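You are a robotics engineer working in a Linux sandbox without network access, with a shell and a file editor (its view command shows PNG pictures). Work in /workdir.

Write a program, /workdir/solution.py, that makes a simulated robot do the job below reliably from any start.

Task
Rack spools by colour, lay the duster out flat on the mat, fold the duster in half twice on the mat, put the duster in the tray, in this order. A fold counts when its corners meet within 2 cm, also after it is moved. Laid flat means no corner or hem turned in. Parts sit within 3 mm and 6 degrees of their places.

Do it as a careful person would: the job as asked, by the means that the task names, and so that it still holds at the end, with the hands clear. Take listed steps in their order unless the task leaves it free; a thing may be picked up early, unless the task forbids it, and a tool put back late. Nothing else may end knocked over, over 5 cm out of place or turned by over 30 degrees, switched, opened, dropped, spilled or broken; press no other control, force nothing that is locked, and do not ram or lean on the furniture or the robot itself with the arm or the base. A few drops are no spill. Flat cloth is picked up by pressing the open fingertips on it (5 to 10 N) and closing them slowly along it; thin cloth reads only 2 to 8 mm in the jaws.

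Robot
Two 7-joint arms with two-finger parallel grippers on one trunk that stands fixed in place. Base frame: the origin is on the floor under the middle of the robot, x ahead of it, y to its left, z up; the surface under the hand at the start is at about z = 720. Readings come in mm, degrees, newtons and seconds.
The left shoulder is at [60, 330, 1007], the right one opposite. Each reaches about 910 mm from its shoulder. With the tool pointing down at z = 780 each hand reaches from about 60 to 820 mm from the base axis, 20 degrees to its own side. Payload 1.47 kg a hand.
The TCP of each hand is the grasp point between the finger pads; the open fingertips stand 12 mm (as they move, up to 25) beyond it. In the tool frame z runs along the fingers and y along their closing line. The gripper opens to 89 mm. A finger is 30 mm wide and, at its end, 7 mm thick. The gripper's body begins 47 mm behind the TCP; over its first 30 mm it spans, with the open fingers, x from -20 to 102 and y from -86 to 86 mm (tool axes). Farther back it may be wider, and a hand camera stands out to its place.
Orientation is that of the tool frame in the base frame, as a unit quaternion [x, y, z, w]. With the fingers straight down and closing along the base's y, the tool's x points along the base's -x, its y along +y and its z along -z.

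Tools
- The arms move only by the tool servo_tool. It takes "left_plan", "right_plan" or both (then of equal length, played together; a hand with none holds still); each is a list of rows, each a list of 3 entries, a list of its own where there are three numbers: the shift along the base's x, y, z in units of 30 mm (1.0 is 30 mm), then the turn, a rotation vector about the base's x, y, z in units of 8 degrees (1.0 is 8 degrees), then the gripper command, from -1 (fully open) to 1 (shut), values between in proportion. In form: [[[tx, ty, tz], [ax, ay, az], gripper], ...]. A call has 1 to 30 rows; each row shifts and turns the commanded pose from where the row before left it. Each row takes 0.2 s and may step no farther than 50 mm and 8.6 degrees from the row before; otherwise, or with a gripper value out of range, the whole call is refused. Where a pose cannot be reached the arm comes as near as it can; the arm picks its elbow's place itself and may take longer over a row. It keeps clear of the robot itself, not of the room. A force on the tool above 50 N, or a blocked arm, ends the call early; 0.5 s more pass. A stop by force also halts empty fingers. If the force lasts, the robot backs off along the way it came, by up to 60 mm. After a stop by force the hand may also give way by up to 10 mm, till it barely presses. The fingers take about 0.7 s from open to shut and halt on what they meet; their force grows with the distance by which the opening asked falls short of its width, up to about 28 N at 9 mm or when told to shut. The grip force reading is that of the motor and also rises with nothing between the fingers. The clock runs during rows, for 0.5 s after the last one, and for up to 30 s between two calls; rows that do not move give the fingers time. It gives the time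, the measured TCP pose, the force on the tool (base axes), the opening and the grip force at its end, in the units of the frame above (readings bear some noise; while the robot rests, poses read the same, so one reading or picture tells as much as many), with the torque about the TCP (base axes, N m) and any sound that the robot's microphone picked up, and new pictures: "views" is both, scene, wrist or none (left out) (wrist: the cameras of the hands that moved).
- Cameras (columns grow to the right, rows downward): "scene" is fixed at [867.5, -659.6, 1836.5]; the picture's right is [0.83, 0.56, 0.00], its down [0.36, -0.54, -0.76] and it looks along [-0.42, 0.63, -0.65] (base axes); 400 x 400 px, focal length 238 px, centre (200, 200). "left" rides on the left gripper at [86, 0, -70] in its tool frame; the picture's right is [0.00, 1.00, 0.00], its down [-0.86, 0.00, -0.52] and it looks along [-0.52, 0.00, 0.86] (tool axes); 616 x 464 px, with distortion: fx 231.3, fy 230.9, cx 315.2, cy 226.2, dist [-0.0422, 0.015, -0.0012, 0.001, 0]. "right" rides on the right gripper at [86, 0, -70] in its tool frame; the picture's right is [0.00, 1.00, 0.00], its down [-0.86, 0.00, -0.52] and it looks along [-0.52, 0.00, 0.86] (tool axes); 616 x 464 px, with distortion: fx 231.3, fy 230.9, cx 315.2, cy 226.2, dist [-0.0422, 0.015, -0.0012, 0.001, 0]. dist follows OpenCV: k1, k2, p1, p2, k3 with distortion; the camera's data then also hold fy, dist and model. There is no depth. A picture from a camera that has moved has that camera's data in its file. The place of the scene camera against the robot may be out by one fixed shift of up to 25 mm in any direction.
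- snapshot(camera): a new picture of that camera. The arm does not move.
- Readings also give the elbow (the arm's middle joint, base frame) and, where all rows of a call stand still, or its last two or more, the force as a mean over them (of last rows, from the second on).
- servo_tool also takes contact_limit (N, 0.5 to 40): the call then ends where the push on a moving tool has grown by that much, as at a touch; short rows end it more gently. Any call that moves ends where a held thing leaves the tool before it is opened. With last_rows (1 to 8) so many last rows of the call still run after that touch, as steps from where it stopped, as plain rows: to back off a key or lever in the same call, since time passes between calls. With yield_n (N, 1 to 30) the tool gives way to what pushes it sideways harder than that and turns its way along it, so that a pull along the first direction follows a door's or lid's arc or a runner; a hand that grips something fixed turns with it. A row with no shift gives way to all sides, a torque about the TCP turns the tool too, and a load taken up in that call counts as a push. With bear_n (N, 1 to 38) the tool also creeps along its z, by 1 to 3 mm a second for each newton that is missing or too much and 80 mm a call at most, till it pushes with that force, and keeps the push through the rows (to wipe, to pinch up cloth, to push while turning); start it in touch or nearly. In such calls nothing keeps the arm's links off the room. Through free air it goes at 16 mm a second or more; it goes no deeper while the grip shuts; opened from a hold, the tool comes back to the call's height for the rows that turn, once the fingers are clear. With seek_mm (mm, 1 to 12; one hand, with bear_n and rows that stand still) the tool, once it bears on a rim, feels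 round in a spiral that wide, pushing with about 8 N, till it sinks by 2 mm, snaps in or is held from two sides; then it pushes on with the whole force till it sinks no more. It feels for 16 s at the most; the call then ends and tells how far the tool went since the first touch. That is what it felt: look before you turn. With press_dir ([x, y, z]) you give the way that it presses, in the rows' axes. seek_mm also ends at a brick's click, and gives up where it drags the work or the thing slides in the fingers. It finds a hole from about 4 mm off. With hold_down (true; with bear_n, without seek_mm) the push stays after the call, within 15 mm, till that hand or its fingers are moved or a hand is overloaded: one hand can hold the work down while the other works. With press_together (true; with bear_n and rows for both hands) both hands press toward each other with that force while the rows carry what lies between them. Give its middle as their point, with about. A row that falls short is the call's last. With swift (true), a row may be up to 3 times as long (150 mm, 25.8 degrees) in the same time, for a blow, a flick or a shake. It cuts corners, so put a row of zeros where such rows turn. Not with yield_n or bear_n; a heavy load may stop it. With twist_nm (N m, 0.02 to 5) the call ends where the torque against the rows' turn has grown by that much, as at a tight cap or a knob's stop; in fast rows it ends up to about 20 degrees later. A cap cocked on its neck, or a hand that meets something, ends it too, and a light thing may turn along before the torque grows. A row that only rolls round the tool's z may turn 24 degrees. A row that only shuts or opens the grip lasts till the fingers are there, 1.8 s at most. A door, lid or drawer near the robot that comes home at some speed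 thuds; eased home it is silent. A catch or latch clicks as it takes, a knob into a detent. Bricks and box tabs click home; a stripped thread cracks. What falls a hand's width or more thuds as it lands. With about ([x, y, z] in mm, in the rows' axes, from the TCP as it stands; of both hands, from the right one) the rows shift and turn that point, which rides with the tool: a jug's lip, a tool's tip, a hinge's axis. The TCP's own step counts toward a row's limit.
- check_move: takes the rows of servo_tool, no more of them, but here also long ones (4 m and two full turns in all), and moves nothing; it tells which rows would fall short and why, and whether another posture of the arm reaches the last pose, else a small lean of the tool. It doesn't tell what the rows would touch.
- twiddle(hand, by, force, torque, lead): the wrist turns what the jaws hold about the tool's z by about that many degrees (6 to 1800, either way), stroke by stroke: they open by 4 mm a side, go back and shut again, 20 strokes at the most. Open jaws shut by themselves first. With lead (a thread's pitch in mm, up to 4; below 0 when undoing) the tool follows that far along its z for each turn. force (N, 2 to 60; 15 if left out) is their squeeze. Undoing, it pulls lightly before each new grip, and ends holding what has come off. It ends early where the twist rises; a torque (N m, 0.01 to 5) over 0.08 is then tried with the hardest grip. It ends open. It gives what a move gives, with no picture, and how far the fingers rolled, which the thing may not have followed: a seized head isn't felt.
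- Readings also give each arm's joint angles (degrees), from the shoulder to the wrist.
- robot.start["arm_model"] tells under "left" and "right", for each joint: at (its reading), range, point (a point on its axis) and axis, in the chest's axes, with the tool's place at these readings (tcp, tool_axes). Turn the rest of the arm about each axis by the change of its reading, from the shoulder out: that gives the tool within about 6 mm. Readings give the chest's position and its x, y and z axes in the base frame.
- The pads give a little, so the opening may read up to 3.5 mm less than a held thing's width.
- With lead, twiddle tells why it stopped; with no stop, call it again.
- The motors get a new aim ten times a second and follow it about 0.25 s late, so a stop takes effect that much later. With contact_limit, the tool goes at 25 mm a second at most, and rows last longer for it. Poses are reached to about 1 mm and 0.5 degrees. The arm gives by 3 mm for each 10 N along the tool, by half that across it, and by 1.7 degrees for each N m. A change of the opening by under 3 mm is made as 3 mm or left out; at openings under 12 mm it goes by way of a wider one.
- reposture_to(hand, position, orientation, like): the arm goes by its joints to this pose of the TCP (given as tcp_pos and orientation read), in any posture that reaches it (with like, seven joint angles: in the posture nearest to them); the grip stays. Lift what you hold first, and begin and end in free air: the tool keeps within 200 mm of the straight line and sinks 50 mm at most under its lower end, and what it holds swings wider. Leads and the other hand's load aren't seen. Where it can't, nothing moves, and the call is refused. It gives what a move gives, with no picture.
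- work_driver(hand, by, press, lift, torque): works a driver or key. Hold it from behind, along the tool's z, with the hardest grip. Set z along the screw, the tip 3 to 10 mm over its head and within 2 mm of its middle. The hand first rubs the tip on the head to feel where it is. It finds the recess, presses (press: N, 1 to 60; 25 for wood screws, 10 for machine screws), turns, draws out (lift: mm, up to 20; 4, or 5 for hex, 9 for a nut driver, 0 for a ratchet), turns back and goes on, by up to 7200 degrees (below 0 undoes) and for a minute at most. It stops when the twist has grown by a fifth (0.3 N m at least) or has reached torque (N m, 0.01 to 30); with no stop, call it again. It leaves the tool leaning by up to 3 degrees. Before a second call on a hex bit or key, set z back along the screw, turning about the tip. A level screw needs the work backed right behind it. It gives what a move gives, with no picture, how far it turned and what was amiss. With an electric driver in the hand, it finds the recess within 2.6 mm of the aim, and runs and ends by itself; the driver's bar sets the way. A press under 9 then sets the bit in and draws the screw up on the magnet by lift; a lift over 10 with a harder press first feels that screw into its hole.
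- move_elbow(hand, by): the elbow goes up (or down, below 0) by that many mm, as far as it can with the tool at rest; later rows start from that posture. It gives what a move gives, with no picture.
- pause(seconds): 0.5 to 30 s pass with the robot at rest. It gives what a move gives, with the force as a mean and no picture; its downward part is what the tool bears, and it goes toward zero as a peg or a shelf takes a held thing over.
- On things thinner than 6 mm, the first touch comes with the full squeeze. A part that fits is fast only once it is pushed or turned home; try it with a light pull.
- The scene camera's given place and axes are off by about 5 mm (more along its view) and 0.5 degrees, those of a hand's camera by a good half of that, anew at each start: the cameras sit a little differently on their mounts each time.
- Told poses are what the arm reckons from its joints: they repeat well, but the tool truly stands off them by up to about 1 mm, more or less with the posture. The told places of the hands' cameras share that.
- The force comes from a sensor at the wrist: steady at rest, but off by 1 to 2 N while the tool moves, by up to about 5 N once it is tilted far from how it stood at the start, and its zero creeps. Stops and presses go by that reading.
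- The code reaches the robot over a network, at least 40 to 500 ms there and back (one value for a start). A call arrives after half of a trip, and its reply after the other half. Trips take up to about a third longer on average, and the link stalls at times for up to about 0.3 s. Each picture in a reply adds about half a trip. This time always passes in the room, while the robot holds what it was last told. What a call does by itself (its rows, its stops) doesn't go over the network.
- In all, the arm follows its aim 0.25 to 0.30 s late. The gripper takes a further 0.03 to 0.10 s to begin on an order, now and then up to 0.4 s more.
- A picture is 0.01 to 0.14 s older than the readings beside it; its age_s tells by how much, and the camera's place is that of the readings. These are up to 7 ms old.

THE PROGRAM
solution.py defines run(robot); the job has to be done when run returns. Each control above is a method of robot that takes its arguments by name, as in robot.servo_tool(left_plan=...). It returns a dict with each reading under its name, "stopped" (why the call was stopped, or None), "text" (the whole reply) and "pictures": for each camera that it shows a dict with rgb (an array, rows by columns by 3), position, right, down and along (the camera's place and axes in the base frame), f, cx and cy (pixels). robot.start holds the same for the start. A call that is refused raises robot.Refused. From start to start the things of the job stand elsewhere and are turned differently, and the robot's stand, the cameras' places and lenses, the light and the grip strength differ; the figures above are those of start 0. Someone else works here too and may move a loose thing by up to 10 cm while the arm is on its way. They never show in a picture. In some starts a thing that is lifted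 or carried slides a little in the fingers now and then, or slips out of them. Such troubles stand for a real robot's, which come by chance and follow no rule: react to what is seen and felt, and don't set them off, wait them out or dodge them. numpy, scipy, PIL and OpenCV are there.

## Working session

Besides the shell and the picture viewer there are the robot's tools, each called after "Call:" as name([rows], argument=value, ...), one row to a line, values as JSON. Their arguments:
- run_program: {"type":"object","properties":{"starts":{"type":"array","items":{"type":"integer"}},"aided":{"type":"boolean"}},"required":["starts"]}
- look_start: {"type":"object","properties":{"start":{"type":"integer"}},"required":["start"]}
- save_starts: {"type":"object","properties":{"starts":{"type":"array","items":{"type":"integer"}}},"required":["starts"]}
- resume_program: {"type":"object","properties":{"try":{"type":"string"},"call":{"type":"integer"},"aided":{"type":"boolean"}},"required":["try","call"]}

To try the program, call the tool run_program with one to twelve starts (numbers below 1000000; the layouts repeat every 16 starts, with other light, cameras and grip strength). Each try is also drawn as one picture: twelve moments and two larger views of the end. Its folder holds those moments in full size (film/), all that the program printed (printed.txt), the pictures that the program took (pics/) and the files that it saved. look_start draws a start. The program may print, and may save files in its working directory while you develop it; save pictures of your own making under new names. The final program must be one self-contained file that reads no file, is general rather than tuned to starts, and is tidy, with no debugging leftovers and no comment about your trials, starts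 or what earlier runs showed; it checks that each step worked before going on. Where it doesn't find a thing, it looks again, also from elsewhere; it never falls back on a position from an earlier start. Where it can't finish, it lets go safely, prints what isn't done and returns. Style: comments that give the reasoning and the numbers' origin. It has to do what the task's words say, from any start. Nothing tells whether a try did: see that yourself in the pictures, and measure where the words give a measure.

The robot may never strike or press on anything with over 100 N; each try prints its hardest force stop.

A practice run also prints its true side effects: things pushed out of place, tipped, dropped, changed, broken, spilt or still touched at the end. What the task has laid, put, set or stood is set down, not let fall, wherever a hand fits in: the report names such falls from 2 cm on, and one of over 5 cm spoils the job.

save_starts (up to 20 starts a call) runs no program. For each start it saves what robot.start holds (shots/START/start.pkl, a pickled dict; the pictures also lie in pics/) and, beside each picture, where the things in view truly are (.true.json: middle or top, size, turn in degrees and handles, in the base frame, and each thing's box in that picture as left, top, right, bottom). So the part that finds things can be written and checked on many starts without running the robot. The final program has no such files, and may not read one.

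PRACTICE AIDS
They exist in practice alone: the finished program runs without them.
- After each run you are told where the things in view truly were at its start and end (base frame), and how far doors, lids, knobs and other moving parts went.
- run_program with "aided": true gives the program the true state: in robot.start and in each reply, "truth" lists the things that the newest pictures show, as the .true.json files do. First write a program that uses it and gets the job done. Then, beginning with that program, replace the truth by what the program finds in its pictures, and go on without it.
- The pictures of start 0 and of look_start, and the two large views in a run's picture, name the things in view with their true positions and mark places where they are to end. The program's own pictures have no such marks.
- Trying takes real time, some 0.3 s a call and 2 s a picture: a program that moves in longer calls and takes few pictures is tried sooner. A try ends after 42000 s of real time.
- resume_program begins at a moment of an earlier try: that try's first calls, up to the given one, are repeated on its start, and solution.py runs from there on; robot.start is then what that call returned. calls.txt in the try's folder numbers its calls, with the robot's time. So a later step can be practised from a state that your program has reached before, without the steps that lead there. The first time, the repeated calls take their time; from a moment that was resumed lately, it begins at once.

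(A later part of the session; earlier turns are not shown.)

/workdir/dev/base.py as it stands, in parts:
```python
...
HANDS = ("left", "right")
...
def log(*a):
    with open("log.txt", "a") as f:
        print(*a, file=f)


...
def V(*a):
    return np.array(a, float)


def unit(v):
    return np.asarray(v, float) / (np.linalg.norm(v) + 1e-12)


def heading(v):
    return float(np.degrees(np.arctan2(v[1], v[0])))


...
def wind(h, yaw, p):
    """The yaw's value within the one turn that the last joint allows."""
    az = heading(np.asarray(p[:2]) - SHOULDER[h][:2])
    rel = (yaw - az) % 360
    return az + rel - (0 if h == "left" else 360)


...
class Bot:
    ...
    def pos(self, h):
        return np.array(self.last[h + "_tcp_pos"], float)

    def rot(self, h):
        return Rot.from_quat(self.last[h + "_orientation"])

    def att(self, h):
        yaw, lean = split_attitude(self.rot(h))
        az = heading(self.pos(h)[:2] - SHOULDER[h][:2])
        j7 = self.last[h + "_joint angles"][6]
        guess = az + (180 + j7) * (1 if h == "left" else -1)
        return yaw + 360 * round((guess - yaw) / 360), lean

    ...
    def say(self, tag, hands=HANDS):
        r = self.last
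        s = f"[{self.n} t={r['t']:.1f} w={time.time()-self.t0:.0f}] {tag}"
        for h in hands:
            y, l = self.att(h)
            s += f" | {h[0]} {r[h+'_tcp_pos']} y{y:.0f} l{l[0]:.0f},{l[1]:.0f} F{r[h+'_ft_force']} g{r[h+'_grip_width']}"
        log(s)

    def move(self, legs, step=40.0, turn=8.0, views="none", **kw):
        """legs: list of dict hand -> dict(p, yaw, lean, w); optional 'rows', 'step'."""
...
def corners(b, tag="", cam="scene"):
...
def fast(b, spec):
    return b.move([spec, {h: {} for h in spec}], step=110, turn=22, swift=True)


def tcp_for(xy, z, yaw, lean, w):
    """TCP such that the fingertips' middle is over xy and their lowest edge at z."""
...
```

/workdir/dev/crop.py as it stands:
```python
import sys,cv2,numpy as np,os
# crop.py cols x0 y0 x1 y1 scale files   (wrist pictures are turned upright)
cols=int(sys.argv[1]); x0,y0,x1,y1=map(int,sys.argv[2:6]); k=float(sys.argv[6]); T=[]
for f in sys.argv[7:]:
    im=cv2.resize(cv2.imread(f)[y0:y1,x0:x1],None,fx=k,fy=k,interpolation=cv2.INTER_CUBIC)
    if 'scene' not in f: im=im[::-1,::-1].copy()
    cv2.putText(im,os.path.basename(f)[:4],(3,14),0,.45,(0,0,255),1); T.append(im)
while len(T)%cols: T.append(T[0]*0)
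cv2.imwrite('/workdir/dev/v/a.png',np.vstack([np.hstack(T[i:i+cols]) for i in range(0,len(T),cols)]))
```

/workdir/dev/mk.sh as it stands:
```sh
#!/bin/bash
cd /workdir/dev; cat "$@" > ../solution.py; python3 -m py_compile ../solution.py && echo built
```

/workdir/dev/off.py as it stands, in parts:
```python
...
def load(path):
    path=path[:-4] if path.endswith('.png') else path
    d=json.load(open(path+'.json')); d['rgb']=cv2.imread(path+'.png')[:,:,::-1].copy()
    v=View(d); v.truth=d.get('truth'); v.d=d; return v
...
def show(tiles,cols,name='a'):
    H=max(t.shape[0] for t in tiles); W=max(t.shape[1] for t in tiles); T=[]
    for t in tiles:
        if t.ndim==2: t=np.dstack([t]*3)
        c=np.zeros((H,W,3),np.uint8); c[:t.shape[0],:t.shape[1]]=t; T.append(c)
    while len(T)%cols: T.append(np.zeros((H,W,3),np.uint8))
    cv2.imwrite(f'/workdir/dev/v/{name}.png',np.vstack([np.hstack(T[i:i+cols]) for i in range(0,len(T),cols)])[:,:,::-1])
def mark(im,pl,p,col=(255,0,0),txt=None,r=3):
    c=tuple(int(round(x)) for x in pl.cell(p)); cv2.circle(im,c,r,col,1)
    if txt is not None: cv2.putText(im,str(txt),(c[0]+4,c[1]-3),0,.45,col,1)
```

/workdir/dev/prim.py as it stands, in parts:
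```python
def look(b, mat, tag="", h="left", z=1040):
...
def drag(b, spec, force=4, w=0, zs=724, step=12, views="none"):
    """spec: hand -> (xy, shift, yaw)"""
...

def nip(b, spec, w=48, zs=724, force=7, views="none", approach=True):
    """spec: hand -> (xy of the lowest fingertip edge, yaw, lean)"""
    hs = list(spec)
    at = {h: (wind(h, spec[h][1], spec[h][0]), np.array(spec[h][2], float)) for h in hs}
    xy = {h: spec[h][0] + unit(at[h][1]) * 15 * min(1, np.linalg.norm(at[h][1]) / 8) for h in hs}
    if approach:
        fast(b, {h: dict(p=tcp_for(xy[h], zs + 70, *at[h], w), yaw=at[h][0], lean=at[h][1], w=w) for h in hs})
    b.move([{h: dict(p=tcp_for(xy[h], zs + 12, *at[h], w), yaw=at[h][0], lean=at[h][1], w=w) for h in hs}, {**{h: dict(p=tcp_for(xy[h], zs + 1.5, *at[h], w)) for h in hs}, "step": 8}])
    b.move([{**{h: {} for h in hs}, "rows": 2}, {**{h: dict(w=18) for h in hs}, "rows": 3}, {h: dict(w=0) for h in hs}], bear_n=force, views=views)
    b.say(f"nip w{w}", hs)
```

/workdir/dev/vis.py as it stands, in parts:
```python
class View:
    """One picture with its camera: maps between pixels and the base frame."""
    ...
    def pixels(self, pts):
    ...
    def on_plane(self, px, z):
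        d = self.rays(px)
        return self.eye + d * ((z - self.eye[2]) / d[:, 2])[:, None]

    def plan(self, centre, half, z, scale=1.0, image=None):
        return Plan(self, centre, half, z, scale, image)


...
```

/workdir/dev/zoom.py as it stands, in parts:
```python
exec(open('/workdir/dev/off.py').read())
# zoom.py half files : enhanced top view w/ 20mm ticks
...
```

View /workdir/dev/v/a.png

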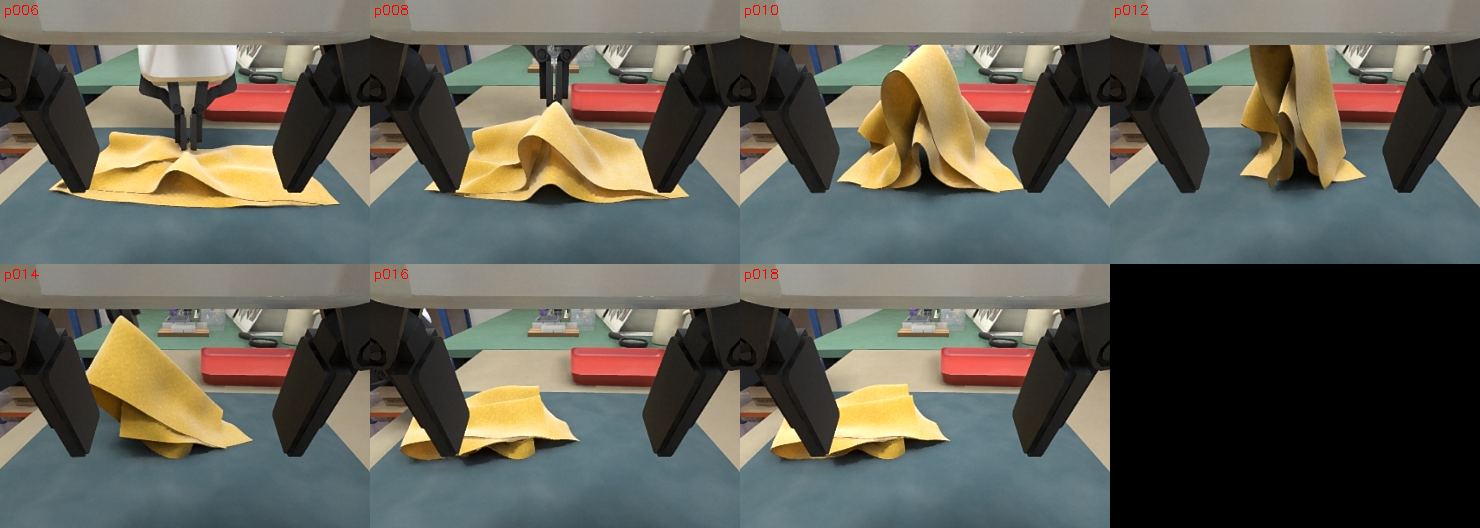

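```bash
cd /workdir && cat > dev/e21.py <<'EOF'


def run(robot):
    b = Bot(robot)
    mat = V(600, 25, 723)
    L, R = HANDS
    c = corners(b, "start", "left")[:, :2]
    a, e = (c[0] + c[3]) / 2, (c[2] + c[1]) / 2
    u = unit(a - e); v = V(-u[1], u[0])
    hem = (c[0] + c[1]) / 2; crease = hem + v * 135
    fast(b, {L: dict(p=V(500, 300, 950), lean=(0, 0))})
    yaw = wind(R, heading(v), hem)
    for force, rows in ((15, 3), (28, 3), (8, 26)):
        xy = hem + v * 14
        w = 52
        fast(b, {R: dict(p=tcp_for(xy, 790, yaw, (0, 0), w), yaw=yaw, lean=(0, 0), w=w)})
        b.move([{R: dict(p=tcp_for(xy, 736, yaw, (0, 0), w))}, {R: dict(p=tcp_for(xy, 726, yaw, (0, 0), w)), "step": 8}])
        b.move([{R: {}, "rows": 3}], bear_n=force); b.say("bear", [R])
        b.move([{R: dict(w=0), "rows": rows}], bear_n=force, views="wrist"); b.say(f"shut F{force}", [R])
        corners(b, "shut", None)
        z = b.pos(R)[2]
        b.move([{R: dict(d=V(0, 0, 30))}], step=15, views="wrist"); b.say("up", [R])
        b.move([{R: dict(z=z + 2)}, {R: dict(w=70)}, {R: dict(z=800)}], step=15)
        c = corners(b, "free", R)[:, :2]
        drag(b, {L: (crease + u * 110 - v * 20, u * 25, 270)}, force=3)
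        b.move({L: dict(z=830)}); fast(b, {L: dict(p=V(500, 300, 950), lean=(0, 0))})
        c = corners(b, "smoothed", R)[:, :2]
        a, e = (c[0] + c[3]) / 2, (c[2] + c[1]) / 2
        u = unit(a - e); v = V(-u[1], u[0])
        hem = (c[0] + c[1]) / 2; crease = hem + v * 135
EOF
dev/mk.sh base.py vis.py prim.py e21.py
```

```text
built
```

Call:
resume_program(try="027_start0", call=107, aided=true)

```text
start 0: the program ran to its end; ended at 301 s after 41 calls; force stops 0; side effects: none; picture: runs/035_start0/film.png
truly, at the start (base frame, mm): spool middle [555.0, -374.0, 746.0], turned -101.0 degrees; spool middle [434.0, -334.0, 746.0], turned -98.0 degrees; spool middle [573.0, -455.0, 746.0], turned 7.0 degrees; spool middle [548.0, -297.0, 746.0], turned 128.0 degrees; spool middle [487.0, -427.0, 746.0], turned 179.0 degrees; spool middle [679.0, -333.0, 746.0], turned 95.0 degrees; duster middle [516.0, 349.0, 737.0], its own corners [[547.0, 467.0, 721.0], [516.0, 372.0, 720.0], [438.0, 277.0, 721.0], [550.0, 338.0, 721.0]], 26% lying open; mat top [600.0, 25.0, 723.0], turned -90.0 degrees; duster tray top [730.0, 350.0, 724.0], turned -90.0 degrees; spool rack middle [605.0, -205.0, 749.0], turned -90.0 degrees
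truly, at the end (base frame, mm): spool middle [555.0, -374.0, 746.0], turned -101.0 degrees; spool middle [434.0, -334.0, 746.0], turned -98.0 degrees; spool middle [573.0, -455.0, 746.0], turned 7.0 degrees; spool middle [548.0, -297.0, 746.0], turned 128.0 degrees; spool middle [487.0, -427.0, 746.0], turned 179.0 degrees; spool middle [679.0, -333.0, 746.0], turned 95.0 degrees; duster middle [629.0, 46.0, 727.0], its own corners [[761.0, -8.0, 724.0], [471.0, 11.0, 724.0], [528.0, -48.0, 724.0], [748.0, -34.0, 724.0]], 47% lying open; mat top [600.0, 25.0, 723.0], turned -90.0 degrees; duster tray top [730.0, 350.0, 724.0], turned -90.0 degrees; spool rack middle [605.0, -205.0, 749.0], turned -90.0 degrees; tray middle [730.0, 350.0, 731.0], turned -90.0 degrees
```

```bash
cd /workdir && cut -c1-220 runs/035*/log.txt; python3 dev/crop.py 4 130 200 500 464 1 runs/035*/p*_right.png
```

```text
   C start [[750, -9, 724], [455, -26, 724], [454, -30, 727], [748, -14, 724]] top 737.0 open 0.52
[5 t=231.8 w=9] bear | r [603.7, -3.2, 746.9] y-267 l-0,-0 F[-4.2, -4.1, 17.1] g52.5
[6 t=238.7 w=33] shut F15 | r [604.0, -0.4, 749.3] y-267 l0,0 F[-2.4, -0.8, 15.3] g3.1
   C shut [[751, -8, 724], [455, -26, 724], [485, -48, 724], [726, -24, 724]] top 742.0 open 0.51
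[7 t=240.0 w=37] up | r [601.9, -3.7, 768.9] y-267 l-0,0 F[0.0, 0.3, 0.0] g2.4
   C free [[751, -8, 724], [455, -26, 724], [480, -47, 725], [724, -28, 724]] top 742.0 open 0.52
[12 t=249.4 w=52] dragged | l [729.9, 105.2, 748.8] y270 l2,-1 F[-1.9, -0.3, 3.3] g0.0
   C smoothed [[751, -7, 724], [460, -11, 724], [482, -33, 724], [743, -34, 724]] top 741.0 open 0.5
[18 t=256.8 w=62] bear | r [608.3, 5.6, 746.4] y-267 l-0,-0 F[-5.5, -5.5, 22.3] g53.9
[19 t=263.9 w=89] shut F28 | r [608.7, 10.2, 749.3] y-267 l1,0 F[-4.5, -0.5, 28.1] g4.5
   C shut [[752, -7, 724], [461, -11, 724], [513, -45, 724], [717, -41, 724]] top 751.0 open 0.49
[20 t=265.1 w=94] up | r [605.7, 4.5, 758.4] y-267 l0,-0 F[-0.1, 0.2, -0.2] g2.4
   C free [[752, -7, 724], [461, -11, 724], [528, -63, 727], [721, -42, 724]] top 752.0 open 0.49
[25 t=273.2 w=108] dragged | l [738.3, 107.0, 748.9] y270 l3,-2 F[-1.6, -0.4, 3.0] g0.0
   C smoothed [[753, -8, 724], [464, -3, 724], [526, -59, 726], [742, -37, 724]] top 746.0 open 0.48
[31 t=281.3 w=119] bear | r [608.7, 8.5, 747.3] y-267 l0,-0 F[-1.7, -1.5, 9.1] g52.1
[32 t=287.6 w=141] shut F8 | r [608.2, 9.7, 749.5] y-267 l-0,0 F[-2.5, -0.4, 8.9] g2.8
   C shut [[754, -8, 724], [464, -3, 724], [538, -54, 730], [717, -45, 724]] top 752.0 open 0.47
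[33 t=288.9 w=146] up | r [607.7, 8.0, 774.0] y-267 l-0,0 F[0.2, 0.5, 0.1] g2.8
   C free [[754, -8, 724], [464, -3, 724], [528, -57, 724], [727, -41, 724]] top 750.0 open 0.48
[38 t=297.0 w=162] dragged | l [739.4, 114.1, 748.7] y270 l2,-0 F[-2.0, -0.2, 3.3] g0.0
   C smoothed [[761, -8, 724], [471, 11, 724], [528, -48, 724], [748, -34, 724]] top 749.0 open 0.47
```

View /workdir/dev/v/a.png

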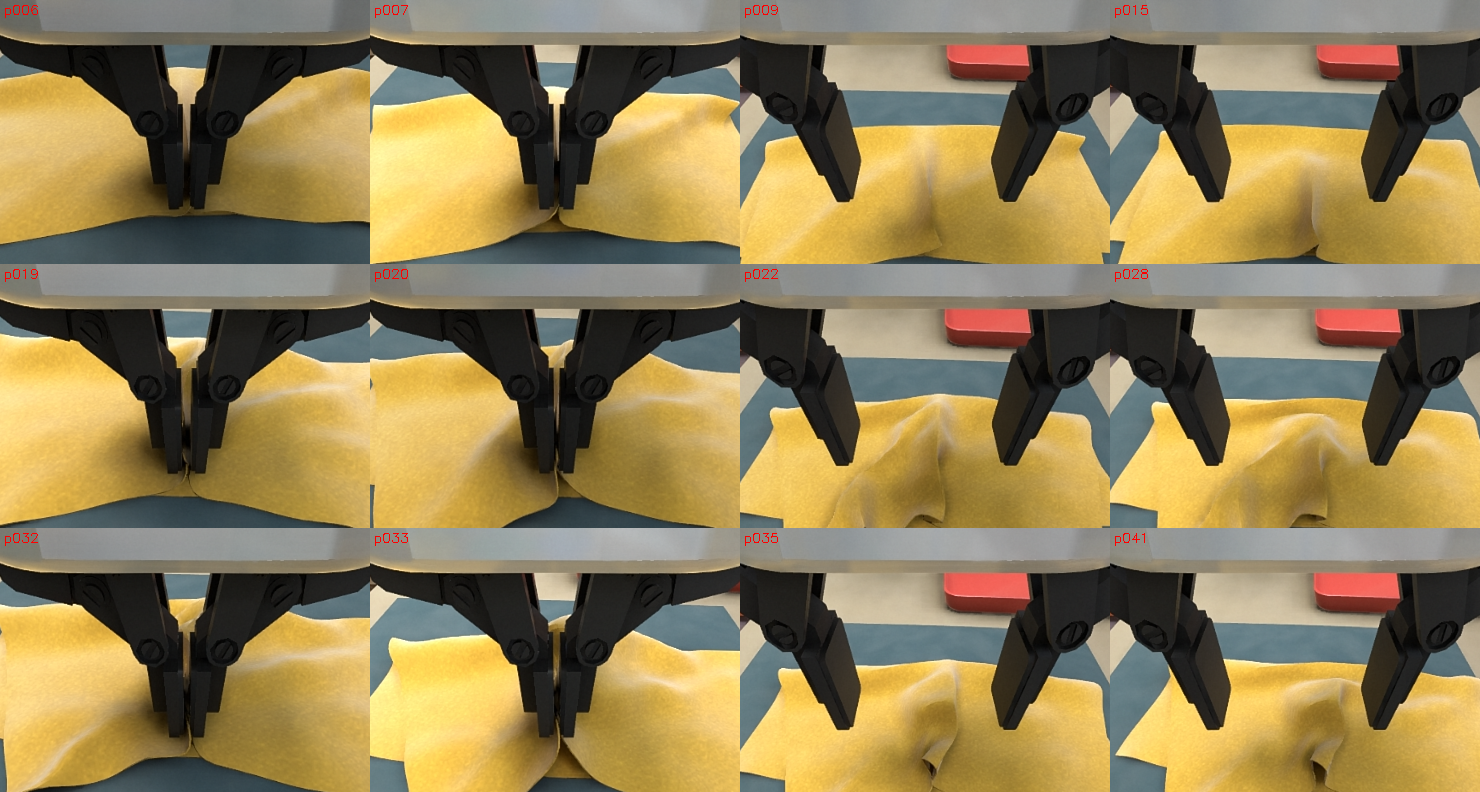

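```bash
cd /workdir && cut -c1-250 runs/021*/log.txt; tail -16 runs/021*/calls.txt | cut -c1-160
```

```text
   C start [[766, 194, 724], [470, 181, 729], [477, -95, 724], [772, -82, 724]] top 730.0 open 1.0
[4 t=204.8 w=19] grab w60 F7 | l [620.9, 170.7, 749.1] y92 l0,-0 F[-0.5, -0.5, 7.1] g2.1
[6 t=210.4 w=42] grab w60 F7 | r [626.4, -72.5, 749.5] y-88 l0,0 F[0.4, 1.0, 7.0] g2.1
[7 t=212.7 w=53] top | l [616.2, 172.7, 880.0] y92 l-0,0 F[0.0, -1.5, -0.1] g2.1 | r [621.9, -73.4, 880.4] y-88 l-1,0 F[0.2, 1.3, -0.4] g2.1
   C top [[626, 188, 725], [611, 187, 727], [616, -88, 724], [617, -87, 726]] top 870.0 open 0.07
[8 t=216.1 w=70] down | l [460.3, 164.7, 756.9] y92 l45,2 F[1.7, -2.0, 0.6] g2.1 | r [464.9, -79.8, 756.2] y-87 l45,2 F[0.1, 0.4, 0.5] g2.1
   C down [[594, 185, 728], [591, 184, 724], [602, -90, 724], [602, -91, 725]] top 751.0 open 0.47
[9 t=217.8 w=79] open | l [460.1, 164.5, 755.7] y92 l45,2 F[2.0, -2.2, -1.3] g30.1 | r [465.0, -80.3, 755.8] y-87 l45,2 F[1.4, -0.1, 1.3] g30.1
   C open [[594, 185, 728], [591, 184, 724], [602, -90, 724], [602, -91, 725]] top 744.0 open 0.51
[10 t=219.9 w=85] swept | l [411.2, 162.5, 766.4] y92 l45,2 F[1.8, -2.3, -1.2] g30.1 | r [414.9, -82.5, 765.8] y-87 l45,2 F[0.3, 0.4, -0.1] g30.1
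   C fold1 [[594, 185, 728], [591, 184, 724], [602, -90, 724], [602, -91, 725]] top 730.0 open 0.52
94 193.5 s servo_tool
95 195.3 s servo_tool
96 195.5 s snapshot
97 195.7 s snapshot
98 197.7 s servo_tool
99 199.3 s servo_tool
100 204.8 s servo_tool
101 206.3 s servo_tool
102 210.4 s servo_tool
103 212.7 s servo_tool
104 216.1 s servo_tool
105 217.8 s servo_tool
106 219.9 s servo_tool
107 221.2 s servo_tool
108 224.0 s servo_tool
109 224.2 s snapshot
```

```bash
cd /workdir && cat > dev/e22.py <<'EOF'


def fold1(b):
    L, R = HANDS
    c = corners(b, "start", "left")[:, :2]
    u = unit(c[0] - c[1] + c[3] - c[2]); v = V(-u[1], u[0])
    yaw = {L: heading(-v), R: heading(v)}
    nip(b, {L: ((c[0] + c[1]) / 2 - v * 14, yaw[L], (0, 0)), R: ((c[2] + c[3]) / 2 + v * 14, yaw[R], (0, 0))})
    p0 = {h: b.pos(h) for h in HANDS}
    def at(dx, z):
        return {h: dict(p=p0[h] + V(*(u * dx), z)) for h in HANDS}
    b.move([at(0, 120), at(40, 135)], step=20); b.say("top")
    b.move([at(40 - 125 * np.sin(a) - 25 * a, 8 + 125 * np.cos(a)) for a in np.radians(np.arange(15, 91, 15))], step=20); b.say("down")
    return u, v


def page(b, u, v, tilt, radius, far):
    L, R = HANDS
    C = b.pos(L)[:2] - v * radius
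    yaw = b.att(L)[0]
    def at(phi):
        a, t = np.radians(phi), np.radians(tilt)
        out = v * np.cos(a) + u * np.sin(a) * np.cos(t)
        return {L: dict(p=V(*(C + radius * out), 757 + radius * np.sin(a) * np.sin(t)), yaw=yaw - phi)}
    for part in ((15, 30, 45, 60), (75, 90, 105, 120), (135, 150), (165, 180)):
        b.move([at(p) for p in part], step=20, turn=6); b.say(f"phi {part[-1]}", [L])
        corners(b, "turn", R)


def run(robot):
    b = Bot(robot)
    L, R = HANDS
    mat = V(600, 25, 723)
    u, v = fold1(b)
    b.move([{R: dict(w=30)}, {R: {}}, {R: dict(d=V(*(-u * 35), 0))}, {R: dict(d=V(0, 0, 80))}], step=15)
    fast(b, {R: dict(p=V(600, -260, 880), yaw=-265, lean=(0, 10), w=89)})
    corners(b, "fold1", R)
    page(b, u, v, 25, 124, 0)
    b.move([{L: dict(w=30)}, {L: {}}, {L: dict(d=V(*(-u * 35), 0))}, {L: dict(d=V(0, 0, 80))}], step=15)
    look(b, mat, "fold2")
EOF
dev/mk.sh base.py vis.py prim.py e22.py
```

```text
built
```

Call:
resume_program(try="015_start0", call=96, aided=true)

```text
start 0: the program ran to its end; ended at 235 s after 20 calls; force stops 0; side effects: none; picture: runs/036_start0/film.png
truly, at the start (base frame, mm): spool middle [555.0, -374.0, 746.0], turned -101.0 degrees; spool middle [434.0, -334.0, 746.0], turned -98.0 degrees; spool middle [573.0, -455.0, 746.0], turned 7.0 degrees; spool middle [548.0, -297.0, 746.0], turned 128.0 degrees; spool middle [487.0, -427.0, 746.0], turned 179.0 degrees; spool middle [679.0, -333.0, 746.0], turned 95.0 degrees; duster middle [516.0, 349.0, 737.0], its own corners [[547.0, 467.0, 721.0], [516.0, 372.0, 720.0], [438.0, 277.0, 721.0], [550.0, 338.0, 721.0]], 26% lying open; mat top [600.0, 25.0, 723.0], turned -90.0 degrees; duster tray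 top [730.0, 350.0, 724.0], turned -90.0 degrees; spool rack middle [605.0, -205.0, 749.0], turned -90.0 degrees
truly, at the end (base frame, mm): spool middle [555.0, -374.0, 746.0], turned -101.0 degrees; spool middle [434.0, -334.0, 746.0], turned -98.0 degrees; spool middle [573.0, -455.0, 746.0], turned 7.0 degrees; spool middle [548.0, -297.0, 746.0], turned 128.0 degrees; spool middle [487.0, -427.0, 746.0], turned 179.0 degrees; spool middle [679.0, -333.0, 746.0], turned 95.0 degrees; duster middle [577.0, -10.0, 737.0], its own corners [[634.0, -91.0, 724.0], [626.0, -45.0, 739.0], [493.0, -27.0, 724.0], [708.0, 6.0, 724.0]], 32% lying open; mat top [600.0, 25.0, 723.0], turned -90.0 degrees; duster tray top [730.0, 350.0, 724.0], turned -90.0 degrees; spool rack middle [605.0, -205.0, 749.0], turned -90.0 degrees; blue shorts middle [604.0, -748.0, 740.0], its own corners (two of the hem, then the upper outer ends) [[666.0, -824.0, 751.0], [566.0, -755.0, 721.0], [669.0, -736.0, 722.0], [642.0, -843.0, 730.0]], the middle of its top edge [714.0, -804.0, 723.0], 25% lying open
```

```bash
cd /workdir && cut -c1-220 runs/036*/log.txt; python3 dev/crop.py 3 130 180 500 464 1.2 runs/036*/p*_right.png $(ls runs/036*/p*_left.png | tail -1)
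```

```text
   C start [[766, 194, 724], [470, 181, 729], [477, -95, 724], [772, -82, 724]] top 730.0 open 1.0
[4 t=207.8 w=26] nip w48 | l [618.2, 171.2, 748.9] y272 l-0,-0 F[-3.7, -0.4, 7.6] g2.4 | r [624.5, -73.3, 749.1] y-268 l1,0 F[0.1, 0.4, 5.0] g0.0
   ! 5 stopped in row 3 (right hand): the held thing left the tool; the commanded pose is now the measured one
[5 t=209.0 w=30] top | l [617.2, 172.5, 794.7] y272 l-0,0 F[0.0, -0.3, -0.2] g2.4 | r [622.7, -74.5, 794.4] y-268 l0,0 F[-0.3, 0.2, -0.3] g0.0
[6 t=212.8 w=40] down | l [494.8, 165.9, 757.0] y273 l-0,0 F[0.3, -0.4, 0.0] g2.4 | r [500.4, -78.8, 757.3] y-268 l0,0 F[0.2, 0.6, -0.1] g0.0
   C fold1 [[575, 247, 721], [605, 189, 724], [493, -27, 724], [730, 23, 724]] top 762.0 open 0.54
[10 t=221.2 w=66] phi 60 | l [593.9, 107.6, 802.1] y212 l-0,0 F[0.3, -0.3, -0.2] g2.4
   C turn [[575, 204, 724], [615, 169, 738], [493, -27, 724], [730, 23, 724]] top 793.0 open 0.45
[12 t=224.6 w=77] phi 120 | l [599.3, -15.3, 802.3] y152 l-0,0 F[0.1, 0.0, -0.6] g2.4
   C turn [[697, 39, 725], [659, 90, 733], [493, -27, 724], [732, 25, 724]] top 793.0 open 0.36
[14 t=226.8 w=84] phi 150 | l [561.2, -62.6, 784.2] y123 l-0,0 F[0.4, 0.1, 0.0] g2.4
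   C turn [[674, -15, 726], [651, 16, 731], [493, -27, 724], [718, 11, 724]] top 778.0 open 0.3
[16 t=229.0 w=91] phi 180 | l [505.1, -81.7, 756.6] y92 l-0,0 F[0.5, -0.5, -0.2] g2.4
   C turn [[634, -91, 724], [625, -50, 739], [493, -27, 724], [708, 6, 724]] top 775.0 open 0.31
   C fold2 [[634, -91, 724], [626, -45, 739], [493, -27, 724], [708, 6, 724]] top 773.0 open 0.32
```

View /workdir/dev/v/a.png

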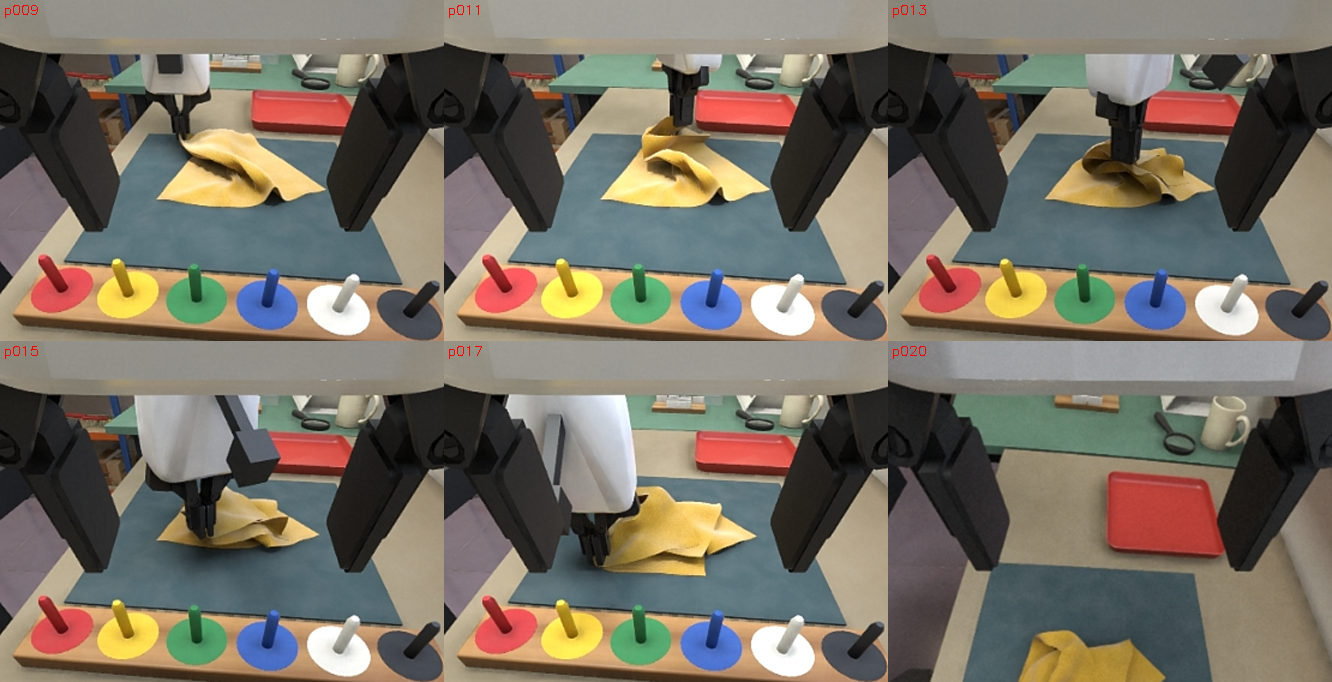

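```bash
cd /workdir && python3 - <<'EOF'
s=open('dev/prim.py').read()
i=s.index('def nip(')
s=s[:i]+'''def nip(b, spec, w=48, zs=724, force=7, views="none", approach=True, tries=3):
    """spec: hand -> (xy of the lowest fingertip edge, yaw, lean)"""
    hs = list(spec)
    at = {h: (wind(h, spec[h][1], spec[h][0]), np.array(spec[h][2], float)) for h in hs}
    xy = {h: spec[h][0] + unit(at[h][1]) * 15 * min(1, np.linalg.norm(at[h][1]) / 8) for h in hs}
    if approach:
        fast(b, {h: dict(p=tcp_for(xy[h], zs + 70, *at[h], w), yaw=at[h][0], lean=at[h][1], w=w) for h in hs})
    for k in range(tries):
        b.move([{h: dict(p=tcp_for(xy[h], zs + 12, *at[h], w), yaw=at[h][0], lean=at[h][1], w=w) for h in hs}, {h: {} for h in hs}])
        q0 = {h: np.array(b.last[h + "_ft_torque"]) for h in hs}
        b.move([{h: dict(p=tcp_for(xy[h], zs + 0.5, *at[h], w), yaw=at[h][0], lean=at[h][1]) for h in hs} | {"step": 8}])
        b.move([{h: {} for h in hs} | {"rows": 3}], bear_n=force)
        for h in hs:
            log("   bear", h, b.last[h + "_tcp_pos"], b.last[h + "_ft_force"], np.round(b.rot(h).inv().apply(b.last[h + "_ft_torque"] - q0[h]), 3), np.round(b.att(h)[1], 2))
        b.move([{h: {} for h in hs}, {h: dict(w=18) for h in hs} | {"rows": 3}, {h: dict(w=0) for h in hs}], bear_n=force, views=views)
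        b.say(f"nip w{w}", hs)
        hs = [h for h in hs if b.last[h + "_grip_width"] < 1.55]
        if not hs:
            return True
        w += 3
        b.move([{h: dict(d=V(0, 0, 15)) for h in hs}, {h: dict(w=w) for h in hs}])
    return False
'''
open('dev/prim.py','w').write(s)
EOF
dev/mk.sh base.py vis.py prim.py e22.py
```

```text
built
```

Call:
resume_program(try="015_start0", call=96, aided=true)

```text
start 0: the program ran to its end; ended at 239 s after 22 calls; force stops 0; side effects: none; picture: runs/037_start0/film.png
truly, at the start (base frame, mm): spool middle [555.0, -374.0, 746.0], turned -101.0 degrees; spool middle [434.0, -334.0, 746.0], turned -98.0 degrees; spool middle [573.0, -455.0, 746.0], turned 7.0 degrees; spool middle [548.0, -297.0, 746.0], turned 128.0 degrees; spool middle [487.0, -427.0, 746.0], turned 179.0 degrees; spool middle [679.0, -333.0, 746.0], turned 95.0 degrees; duster middle [516.0, 349.0, 737.0], its own corners [[547.0, 467.0, 721.0], [516.0, 372.0, 720.0], [438.0, 277.0, 721.0], [550.0, 338.0, 721.0]], 26% lying open; mat top [600.0, 25.0, 723.0], turned -90.0 degrees; duster tray top [730.0, 350.0, 724.0], turned -90.0 degrees; spool rack middle [605.0, -205.0, 749.0], turned -90.0 degrees
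truly, at the end (base frame, mm): spool middle [555.0, -374.0, 746.0], turned -101.0 degrees; spool middle [434.0, -334.0, 746.0], turned -98.0 degrees; spool middle [573.0, -455.0, 746.0], turned 7.0 degrees; spool middle [548.0, -297.0, 746.0], turned 128.0 degrees; spool middle [487.0, -427.0, 746.0], turned 179.0 degrees; spool middle [679.0, -333.0, 746.0], turned 95.0 degrees; duster middle [560.0, -27.0, 726.0], its own corners [[635.0, -92.0, 726.0], [635.0, -85.0, 729.0], [628.0, -90.0, 724.0], [627.0, -90.0, 725.0]], 28% lying open; mat top [600.0, 25.0, 723.0], turned -90.0 degrees; duster tray top [730.0, 350.0, 724.0], turned -90.0 degrees; spool rack middle [605.0, -205.0, 749.0], turned -90.0 degrees; blue shorts middle [604.0, -748.0, 740.0], its own corners (two of the hem, then the upper outer ends) [[666.0, -824.0, 751.0], [566.0, -755.0, 721.0], [669.0, -736.0, 722.0], [642.0, -843.0, 730.0]], the middle of its top edge [714.0, -804.0, 723.0], 25% lying open
```

```bash
cd /workdir && cut -c1-220 runs/037*/log.txt; python3 dev/crop.py 3 130 180 500 464 1.2 runs/037*/p*_right.png $(ls runs/037*/p*_left.png | tail -1)
```

```text
   C start [[766, 194, 724], [470, 181, 729], [477, -95, 724], [772, -82, 724]] top 730.0 open 1.0
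   bear left [619.5, 173.0, 747.6] [-2.2, -0.1, 7.8] [ 0.189  0.028 -0.021] [ 0.09 -0.24]
   bear right [624.5, -74.3, 747.6] [-2.8, -0.6, 7.4] [-0.081  0.026 -0.02 ] [-0.08 -0.08]
[6 t=211.5 w=33] nip w48 | l [619.1, 171.7, 749.2] y272 l0,-0 F[-0.9, -1.4, 5.7] g2.4 | r [625.7, -73.1, 749.4] y-267 l0,0 F[-0.3, 0.9, 6.7] g2.8
[7 t=214.0 w=41] top | l [658.4, 175.0, 879.5] y272 l0,-0 F[0.3, -0.4, -0.2] g2.4 | r [663.8, -73.1, 878.1] y-267 l-0,-0 F[0.3, 0.6, 0.0] g2.4
[8 t=217.1 w=51] down | l [495.2, 166.3, 757.6] y272 l0,-0 F[0.3, -0.3, -0.1] g2.4 | r [501.5, -78.7, 757.4] y-267 l-0,-0 F[0.2, 0.3, -0.1] g2.4
   C fold1 [[623, 188, 728], [618, 187, 724], [628, -91, 724], [628, -89, 725]] top 748.0 open 0.5
[12 t=225.5 w=79] phi 60 | l [594.8, 108.8, 801.6] y213 l0,0 F[0.1, -0.5, -0.1] g2.4
   C turn [[627, 186, 728], [617, 187, 724], [628, -91, 724], [628, -89, 725]] top 793.0 open 0.41
[14 t=228.9 w=91] phi 120 | l [599.7, -14.7, 802.9] y152 l-0,0 F[0.2, -0.3, -0.2] g2.4
   C turn [[682, 56, 724], [674, 69, 724], [628, -91, 724], [628, -89, 725]] top 795.0 open 0.34
[16 t=231.2 w=98] phi 150 | l [560.9, -62.2, 783.4] y122 l0,0 F[0.3, -0.2, -0.2] g2.4
   C turn [[676, -21, 724], [673, -10, 727], [628, -91, 724], [628, -89, 725]] top 775.0 open 0.31
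[18 t=233.3 w=106] phi 180 | l [506.4, -80.2, 757.0] y92 l0,0 F[0.4, -0.3, -0.1] g2.1
   C turn [[635, -93, 726], [635, -85, 729], [628, -90, 724], [627, -90, 725]] top 748.0 open 0.28
   C fold2 [[635, -92, 726], [635, -85, 729], [628, -90, 724], [627, -90, 725]] top 740.0 open 0.28
```

View /workdir/dev/v/a.png

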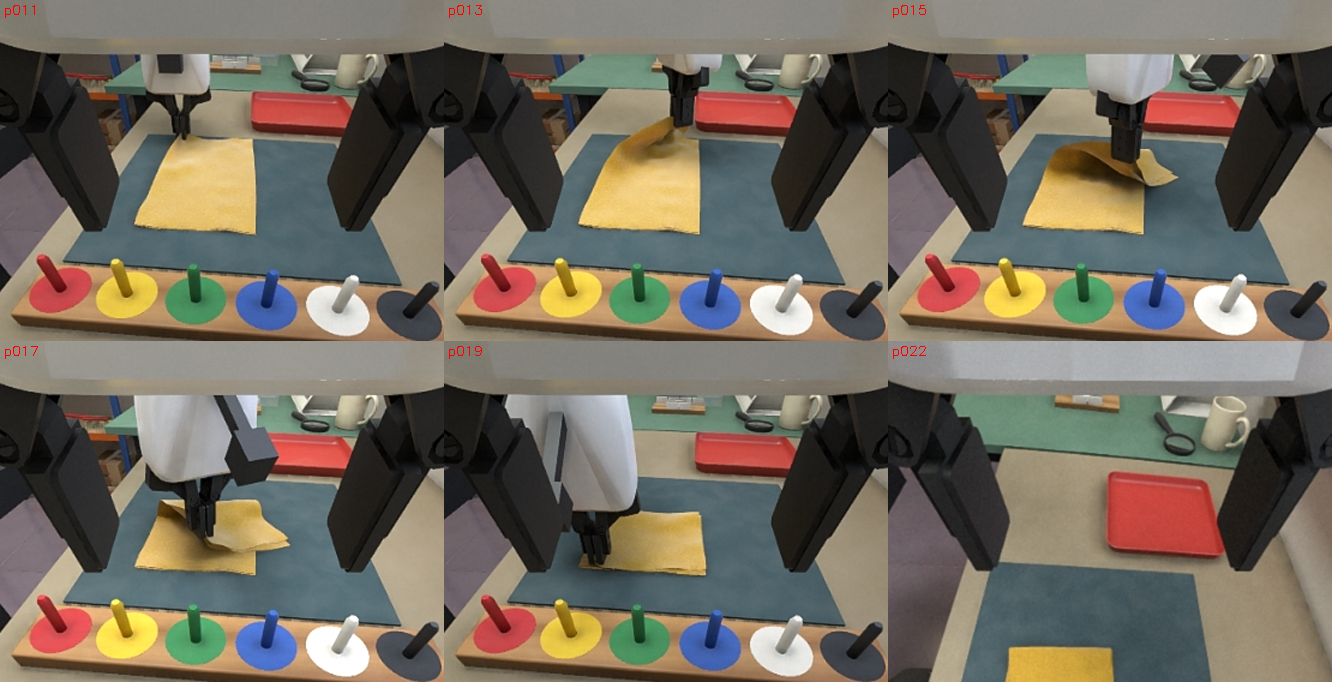

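```bash
cd /workdir
cat dev/off.py; tail -3 runs/037*/calls.txt; python3 - <<'EOF'
import json,glob
for s in range(16):
    for f in sorted(glob.glob(f'/workdir/shots/{s}/pics/*scene.true.json')):
        t=json.load(open(f))
        t=t if isinstance(t,list) else t.get('things',t)
        for d in t:
            if d['name']=='duster': print(s,{k:v for k,v in d.items() if k not in('name','box')})
EOF
```

```text
import json,pickle,glob,os,sys
for f in ['base.py','vis.py']: exec(open('/workdir/dev/'+f).read())
def load(path):
    path=path[:-4] if path.endswith('.png') else path
    d=json.load(open(path+'.json')); d['rgb']=cv2.imread(path+'.png')[:,:,::-1].copy()
    v=View(d); v.truth=d.get('truth'); v.d=d; return v
def tr(v,name): return [t for t in (v.truth or []) if t['name']==name]
def show(tiles,cols,name='a'):
    H=max(t.shape[0] for t in tiles); W=max(t.shape[1] for t in tiles); T=[]
    for t in tiles:
        if t.ndim==2: t=np.dstack([t]*3)
        c=np.zeros((H,W,3),np.uint8); c[:t.shape[0],:t.shape[1]]=t; T.append(c)
    while len(T)%cols: T.append(np.zeros((H,W,3),np.uint8))
    cv2.imwrite(f'/workdir/dev/v/{name}.png',np.vstack([np.hstack(T[i:i+cols]) for i in range(0,len(T),cols)])[:,:,::-1])
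def mark(im,pl,p,col=(255,0,0),txt=None,r=3):
    c=tuple(int(round(x)) for x in pl.cell(p)); cv2.circle(im,c,r,col,1)
    if txt is not None: cv2.putText(im,str(txt),(c[0]+4,c[1]-3),0,.45,col,1)
116 237.1 s servo_tool
117 238.8 s servo_tool
118 239.0 s snapshot
0 {'centre': [516.0, 349.0, 737.0], 'corners': [[466.0, 445.0, 730.0], [454.0, 248.0, 721.0], [522.0, 251.0, 737.0], [547.0, 467.0, 721.0]], 'top_z': 771.0, 'own_corners': [[547.0, 467.0, 721.0], [516.0, 372.0, 720.0], [438.0, 277.0, 721.0], [550.0, 338.0, 721.0]], 'lies_open': 0.26}
1 {'centre': [410.0, 348.0, 737.0], 'corners': [[386.0, 448.0, 721.0], [346.0, 288.0, 745.0], [438.0, 238.0, 732.0], [468.0, 441.0, 721.0]], 'top_z': 773.0, 'own_corners': [[468.0, 441.0, 721.0], [402.0, 365.0, 721.0], [420.0, 306.0, 767.0], [471.0, 401.0, 721.0]], 'lies_open': 0.31}
2 {'centre': [507.0, 302.0, 739.0], 'corners': [[463.0, 387.0, 721.0], [451.0, 235.0, 731.0], [580.0, 215.0, 728.0], [547.0, 394.0, 721.0]], 'top_z': 790.0, 'own_corners': [[547.0, 394.0, 721.0], [494.0, 308.0, 721.0], [549.0, 285.0, 727.0], [549.0, 359.0, 721.0]], 'lies_open': 0.28}
3 {'centre': [406.0, 361.0, 737.0], 'corners': [[440.0, 469.0, 721.0], [375.0, 466.0, 736.0], [367.0, 260.0, 721.0], [457.0, 267.0, 740.0]], 'top_z': 772.0, 'own_corners': [[440.0, 469.0, 721.0], [406.0, 383.0, 720.0], [395.0, 326.0, 755.0], [460.0, 416.0, 721.0]], 'lies_open': 0.24}
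4 {'centre': [408.0, 374.0, 735.0], 'corners': [[372.0, 468.0, 722.0], [345.0, 301.0, 749.0], [463.0, 283.0, 738.0], [455.0, 475.0, 721.0]], 'top_z': 771.0, 'own_corners': [[455.0, 475.0, 721.0], [380.0, 384.0, 721.0], [398.0, 354.0, 762.0], [457.0, 437.0, 721.0]], 'lies_open': 0.29}
5 {'centre': [481.0, 428.0, 734.0], 'corners': [[429.0, 514.0, 721.0], [418.0, 347.0, 736.0], [532.0, 348.0, 730.0], [557.0, 490.0, 721.0]], 'top_z': 768.0, 'own_corners': [[506.0, 545.0, 721.0], [475.0, 458.0, 720.0], [448.0, 404.0, 741.0], [557.0, 490.0, 721.0]], 'lies_open': 0.31}
6 {'centre': [411.0, 517.0, 736.0], 'corners': [[367.0, 617.0, 722.0], [352.0, 424.0, 721.0], [465.0, 466.0, 746.0], [448.0, 635.0, 721.0]], 'top_z': 783.0, 'own_corners': [[448.0, 635.0, 721.0], [405.0, 545.0, 721.0], [372.0, 500.0, 722.0], [468.0, 520.0, 721.0]], 'lies_open': 0.27}
7 {'centre': [392.0, 336.0, 736.0], 'corners': [[381.0, 451.0, 721.0], [311.0, 404.0, 726.0], [390.0, 223.0, 730.0], [482.0, 278.0, 728.0]], 'top_z': 771.0, 'own_corners': [[381.0, 451.0, 721.0], [368.0, 342.0, 721.0], [392.0, 291.0, 771.0], [406.0, 389.0, 721.0]], 'lies_open': 0.31}
8 {'centre': [458.0, 367.0, 737.0], 'corners': [[431.0, 462.0, 721.0], [395.0, 287.0, 738.0], [519.0, 272.0, 726.0], [512.0, 455.0, 721.0]], 'top_z': 781.0, 'own_corners': [[512.0, 455.0, 721.0], [474.0, 385.0, 721.0], [469.0, 346.0, 742.0], [512.0, 395.0, 721.0]], 'lies_open': 0.29}
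9 {'centre': [468.0, 258.0, 735.0], 'corners': [[476.0, 380.0, 721.0], [401.0, 345.0, 721.0], [436.0, 145.0, 729.0], [549.0, 203.0, 728.0]], 'top_z': 771.0, 'own_corners': [[476.0, 380.0, 721.0], [443.0, 270.0, 721.0], [436.0, 210.0, 731.0], [517.0, 299.0, 721.0]], 'lies_open': 0.33}
10 {'centre': [477.0, 170.0, 737.0], 'corners': [[490.0, 282.0, 721.0], [411.0, 246.0, 721.0], [471.0, 72.0, 746.0], [525.0, 87.0, 734.0]], 'top_z': 773.0, 'own_corners': [[490.0, 282.0, 721.0], [451.0, 180.0, 721.0], [462.0, 145.0, 766.0], [538.0, 214.0, 721.0]], 'lies_open': 0.27}
11 {'centre': [410.0, 350.0, 736.0], 'corners': [[373.0, 445.0, 721.0], [341.0, 282.0, 731.0], [469.0, 251.0, 729.0], [454.0, 450.0, 721.0]], 'top_z': 783.0, 'own_corners': [[454.0, 450.0, 721.0], [416.0, 365.0, 721.0], [423.0, 323.0, 723.0], [474.0, 393.0, 722.0]], 'lies_open': 0.3}
12 {'centre': [454.0, 280.0, 735.0], 'corners': [[434.0, 383.0, 721.0], [368.0, 214.0, 737.0], [478.0, 186.0, 730.0], [513.0, 380.0, 721.0]], 'top_z': 767.0, 'own_corners': [[513.0, 380.0, 721.0], [459.0, 303.0, 721.0], [409.0, 265.0, 746.0], [532.0, 311.0, 721.0]], 'lies_open': 0.3}
13 {'centre': [414.0, 389.0, 736.0], 'corners': [[414.0, 495.0, 732.0], [342.0, 323.0, 740.0], [452.0, 285.0, 723.0], [478.0, 479.0, 721.0]], 'top_z': 772.0, 'own_corners': [[478.0, 479.0, 721.0], [427.0, 399.0, 721.0], [417.0, 363.0, 734.0], [473.0, 433.0, 721.0]], 'lies_open': 0.29}
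14 {'centre': [467.0, 296.0, 738.0], 'corners': [[429.0, 386.0, 721.0], [410.0, 223.0, 728.0], [530.0, 201.0, 732.0], [511.0, 394.0, 721.0]], 'top_z': 781.0, 'own_corners': [[511.0, 394.0, 721.0], [449.0, 295.0, 721.0], [495.0, 272.0, 721.0], [494.0, 350.0, 722.0]], 'lies_open': 0.27}
15 {'centre': [389.0, 299.0, 732.0], 'corners': [[390.0, 417.0, 721.0], [313.0, 381.0, 721.0], [365.0, 184.0, 721.0], [479.0, 239.0, 733.0]], 'top_z': 763.0, 'own_corners': [[390.0, 417.0, 721.0], [367.0, 319.0, 721.0], [354.0, 245.0, 726.0], [460.0, 329.0, 721.0]], 'lies_open': 0.36}
```

```bash
cd /workdir && cat > dev/t3.py <<'EOF'
exec(open('/workdir/dev/off.py').read())
T=[]
for s in range(16):
    st=pickle.load(open(f'/workdir/shots/{s}/start.pkl','rb'))
    t=json.load(open(glob.glob(f'/workdir/shots/{s}/pics/*scene.true.json')[0])); t=t if isinstance(t,list) else t.get('things',t)
    d=[x for x in t if x['name']=='duster'][0]
    best=min(('left','right'),key=lambda c:np.linalg.norm(View(st['pictures'][c]).pixels(d['centre'])-[315,170])+np.linalg.norm(View(st['pictures'][c]).eye-d['centre'])*.5)
    v=View(st['pictures'][best]); pl=v.plan(d['centre'],150,730,0.85); im=pl.rgb.copy()
    for i,c in enumerate(d['own_corners']): mark(im,pl,v.on_plane(v.pixels(c),730)[0],txt=f'{i}:{c[2]-720:.0f}')
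    cv2.putText(im,f'{s} {best}',(3,14),0,.5,(255,255,255),1); T.append(im)
show(T,4)
EOF
python3 dev/t3.py
```

```text
(no output)
```

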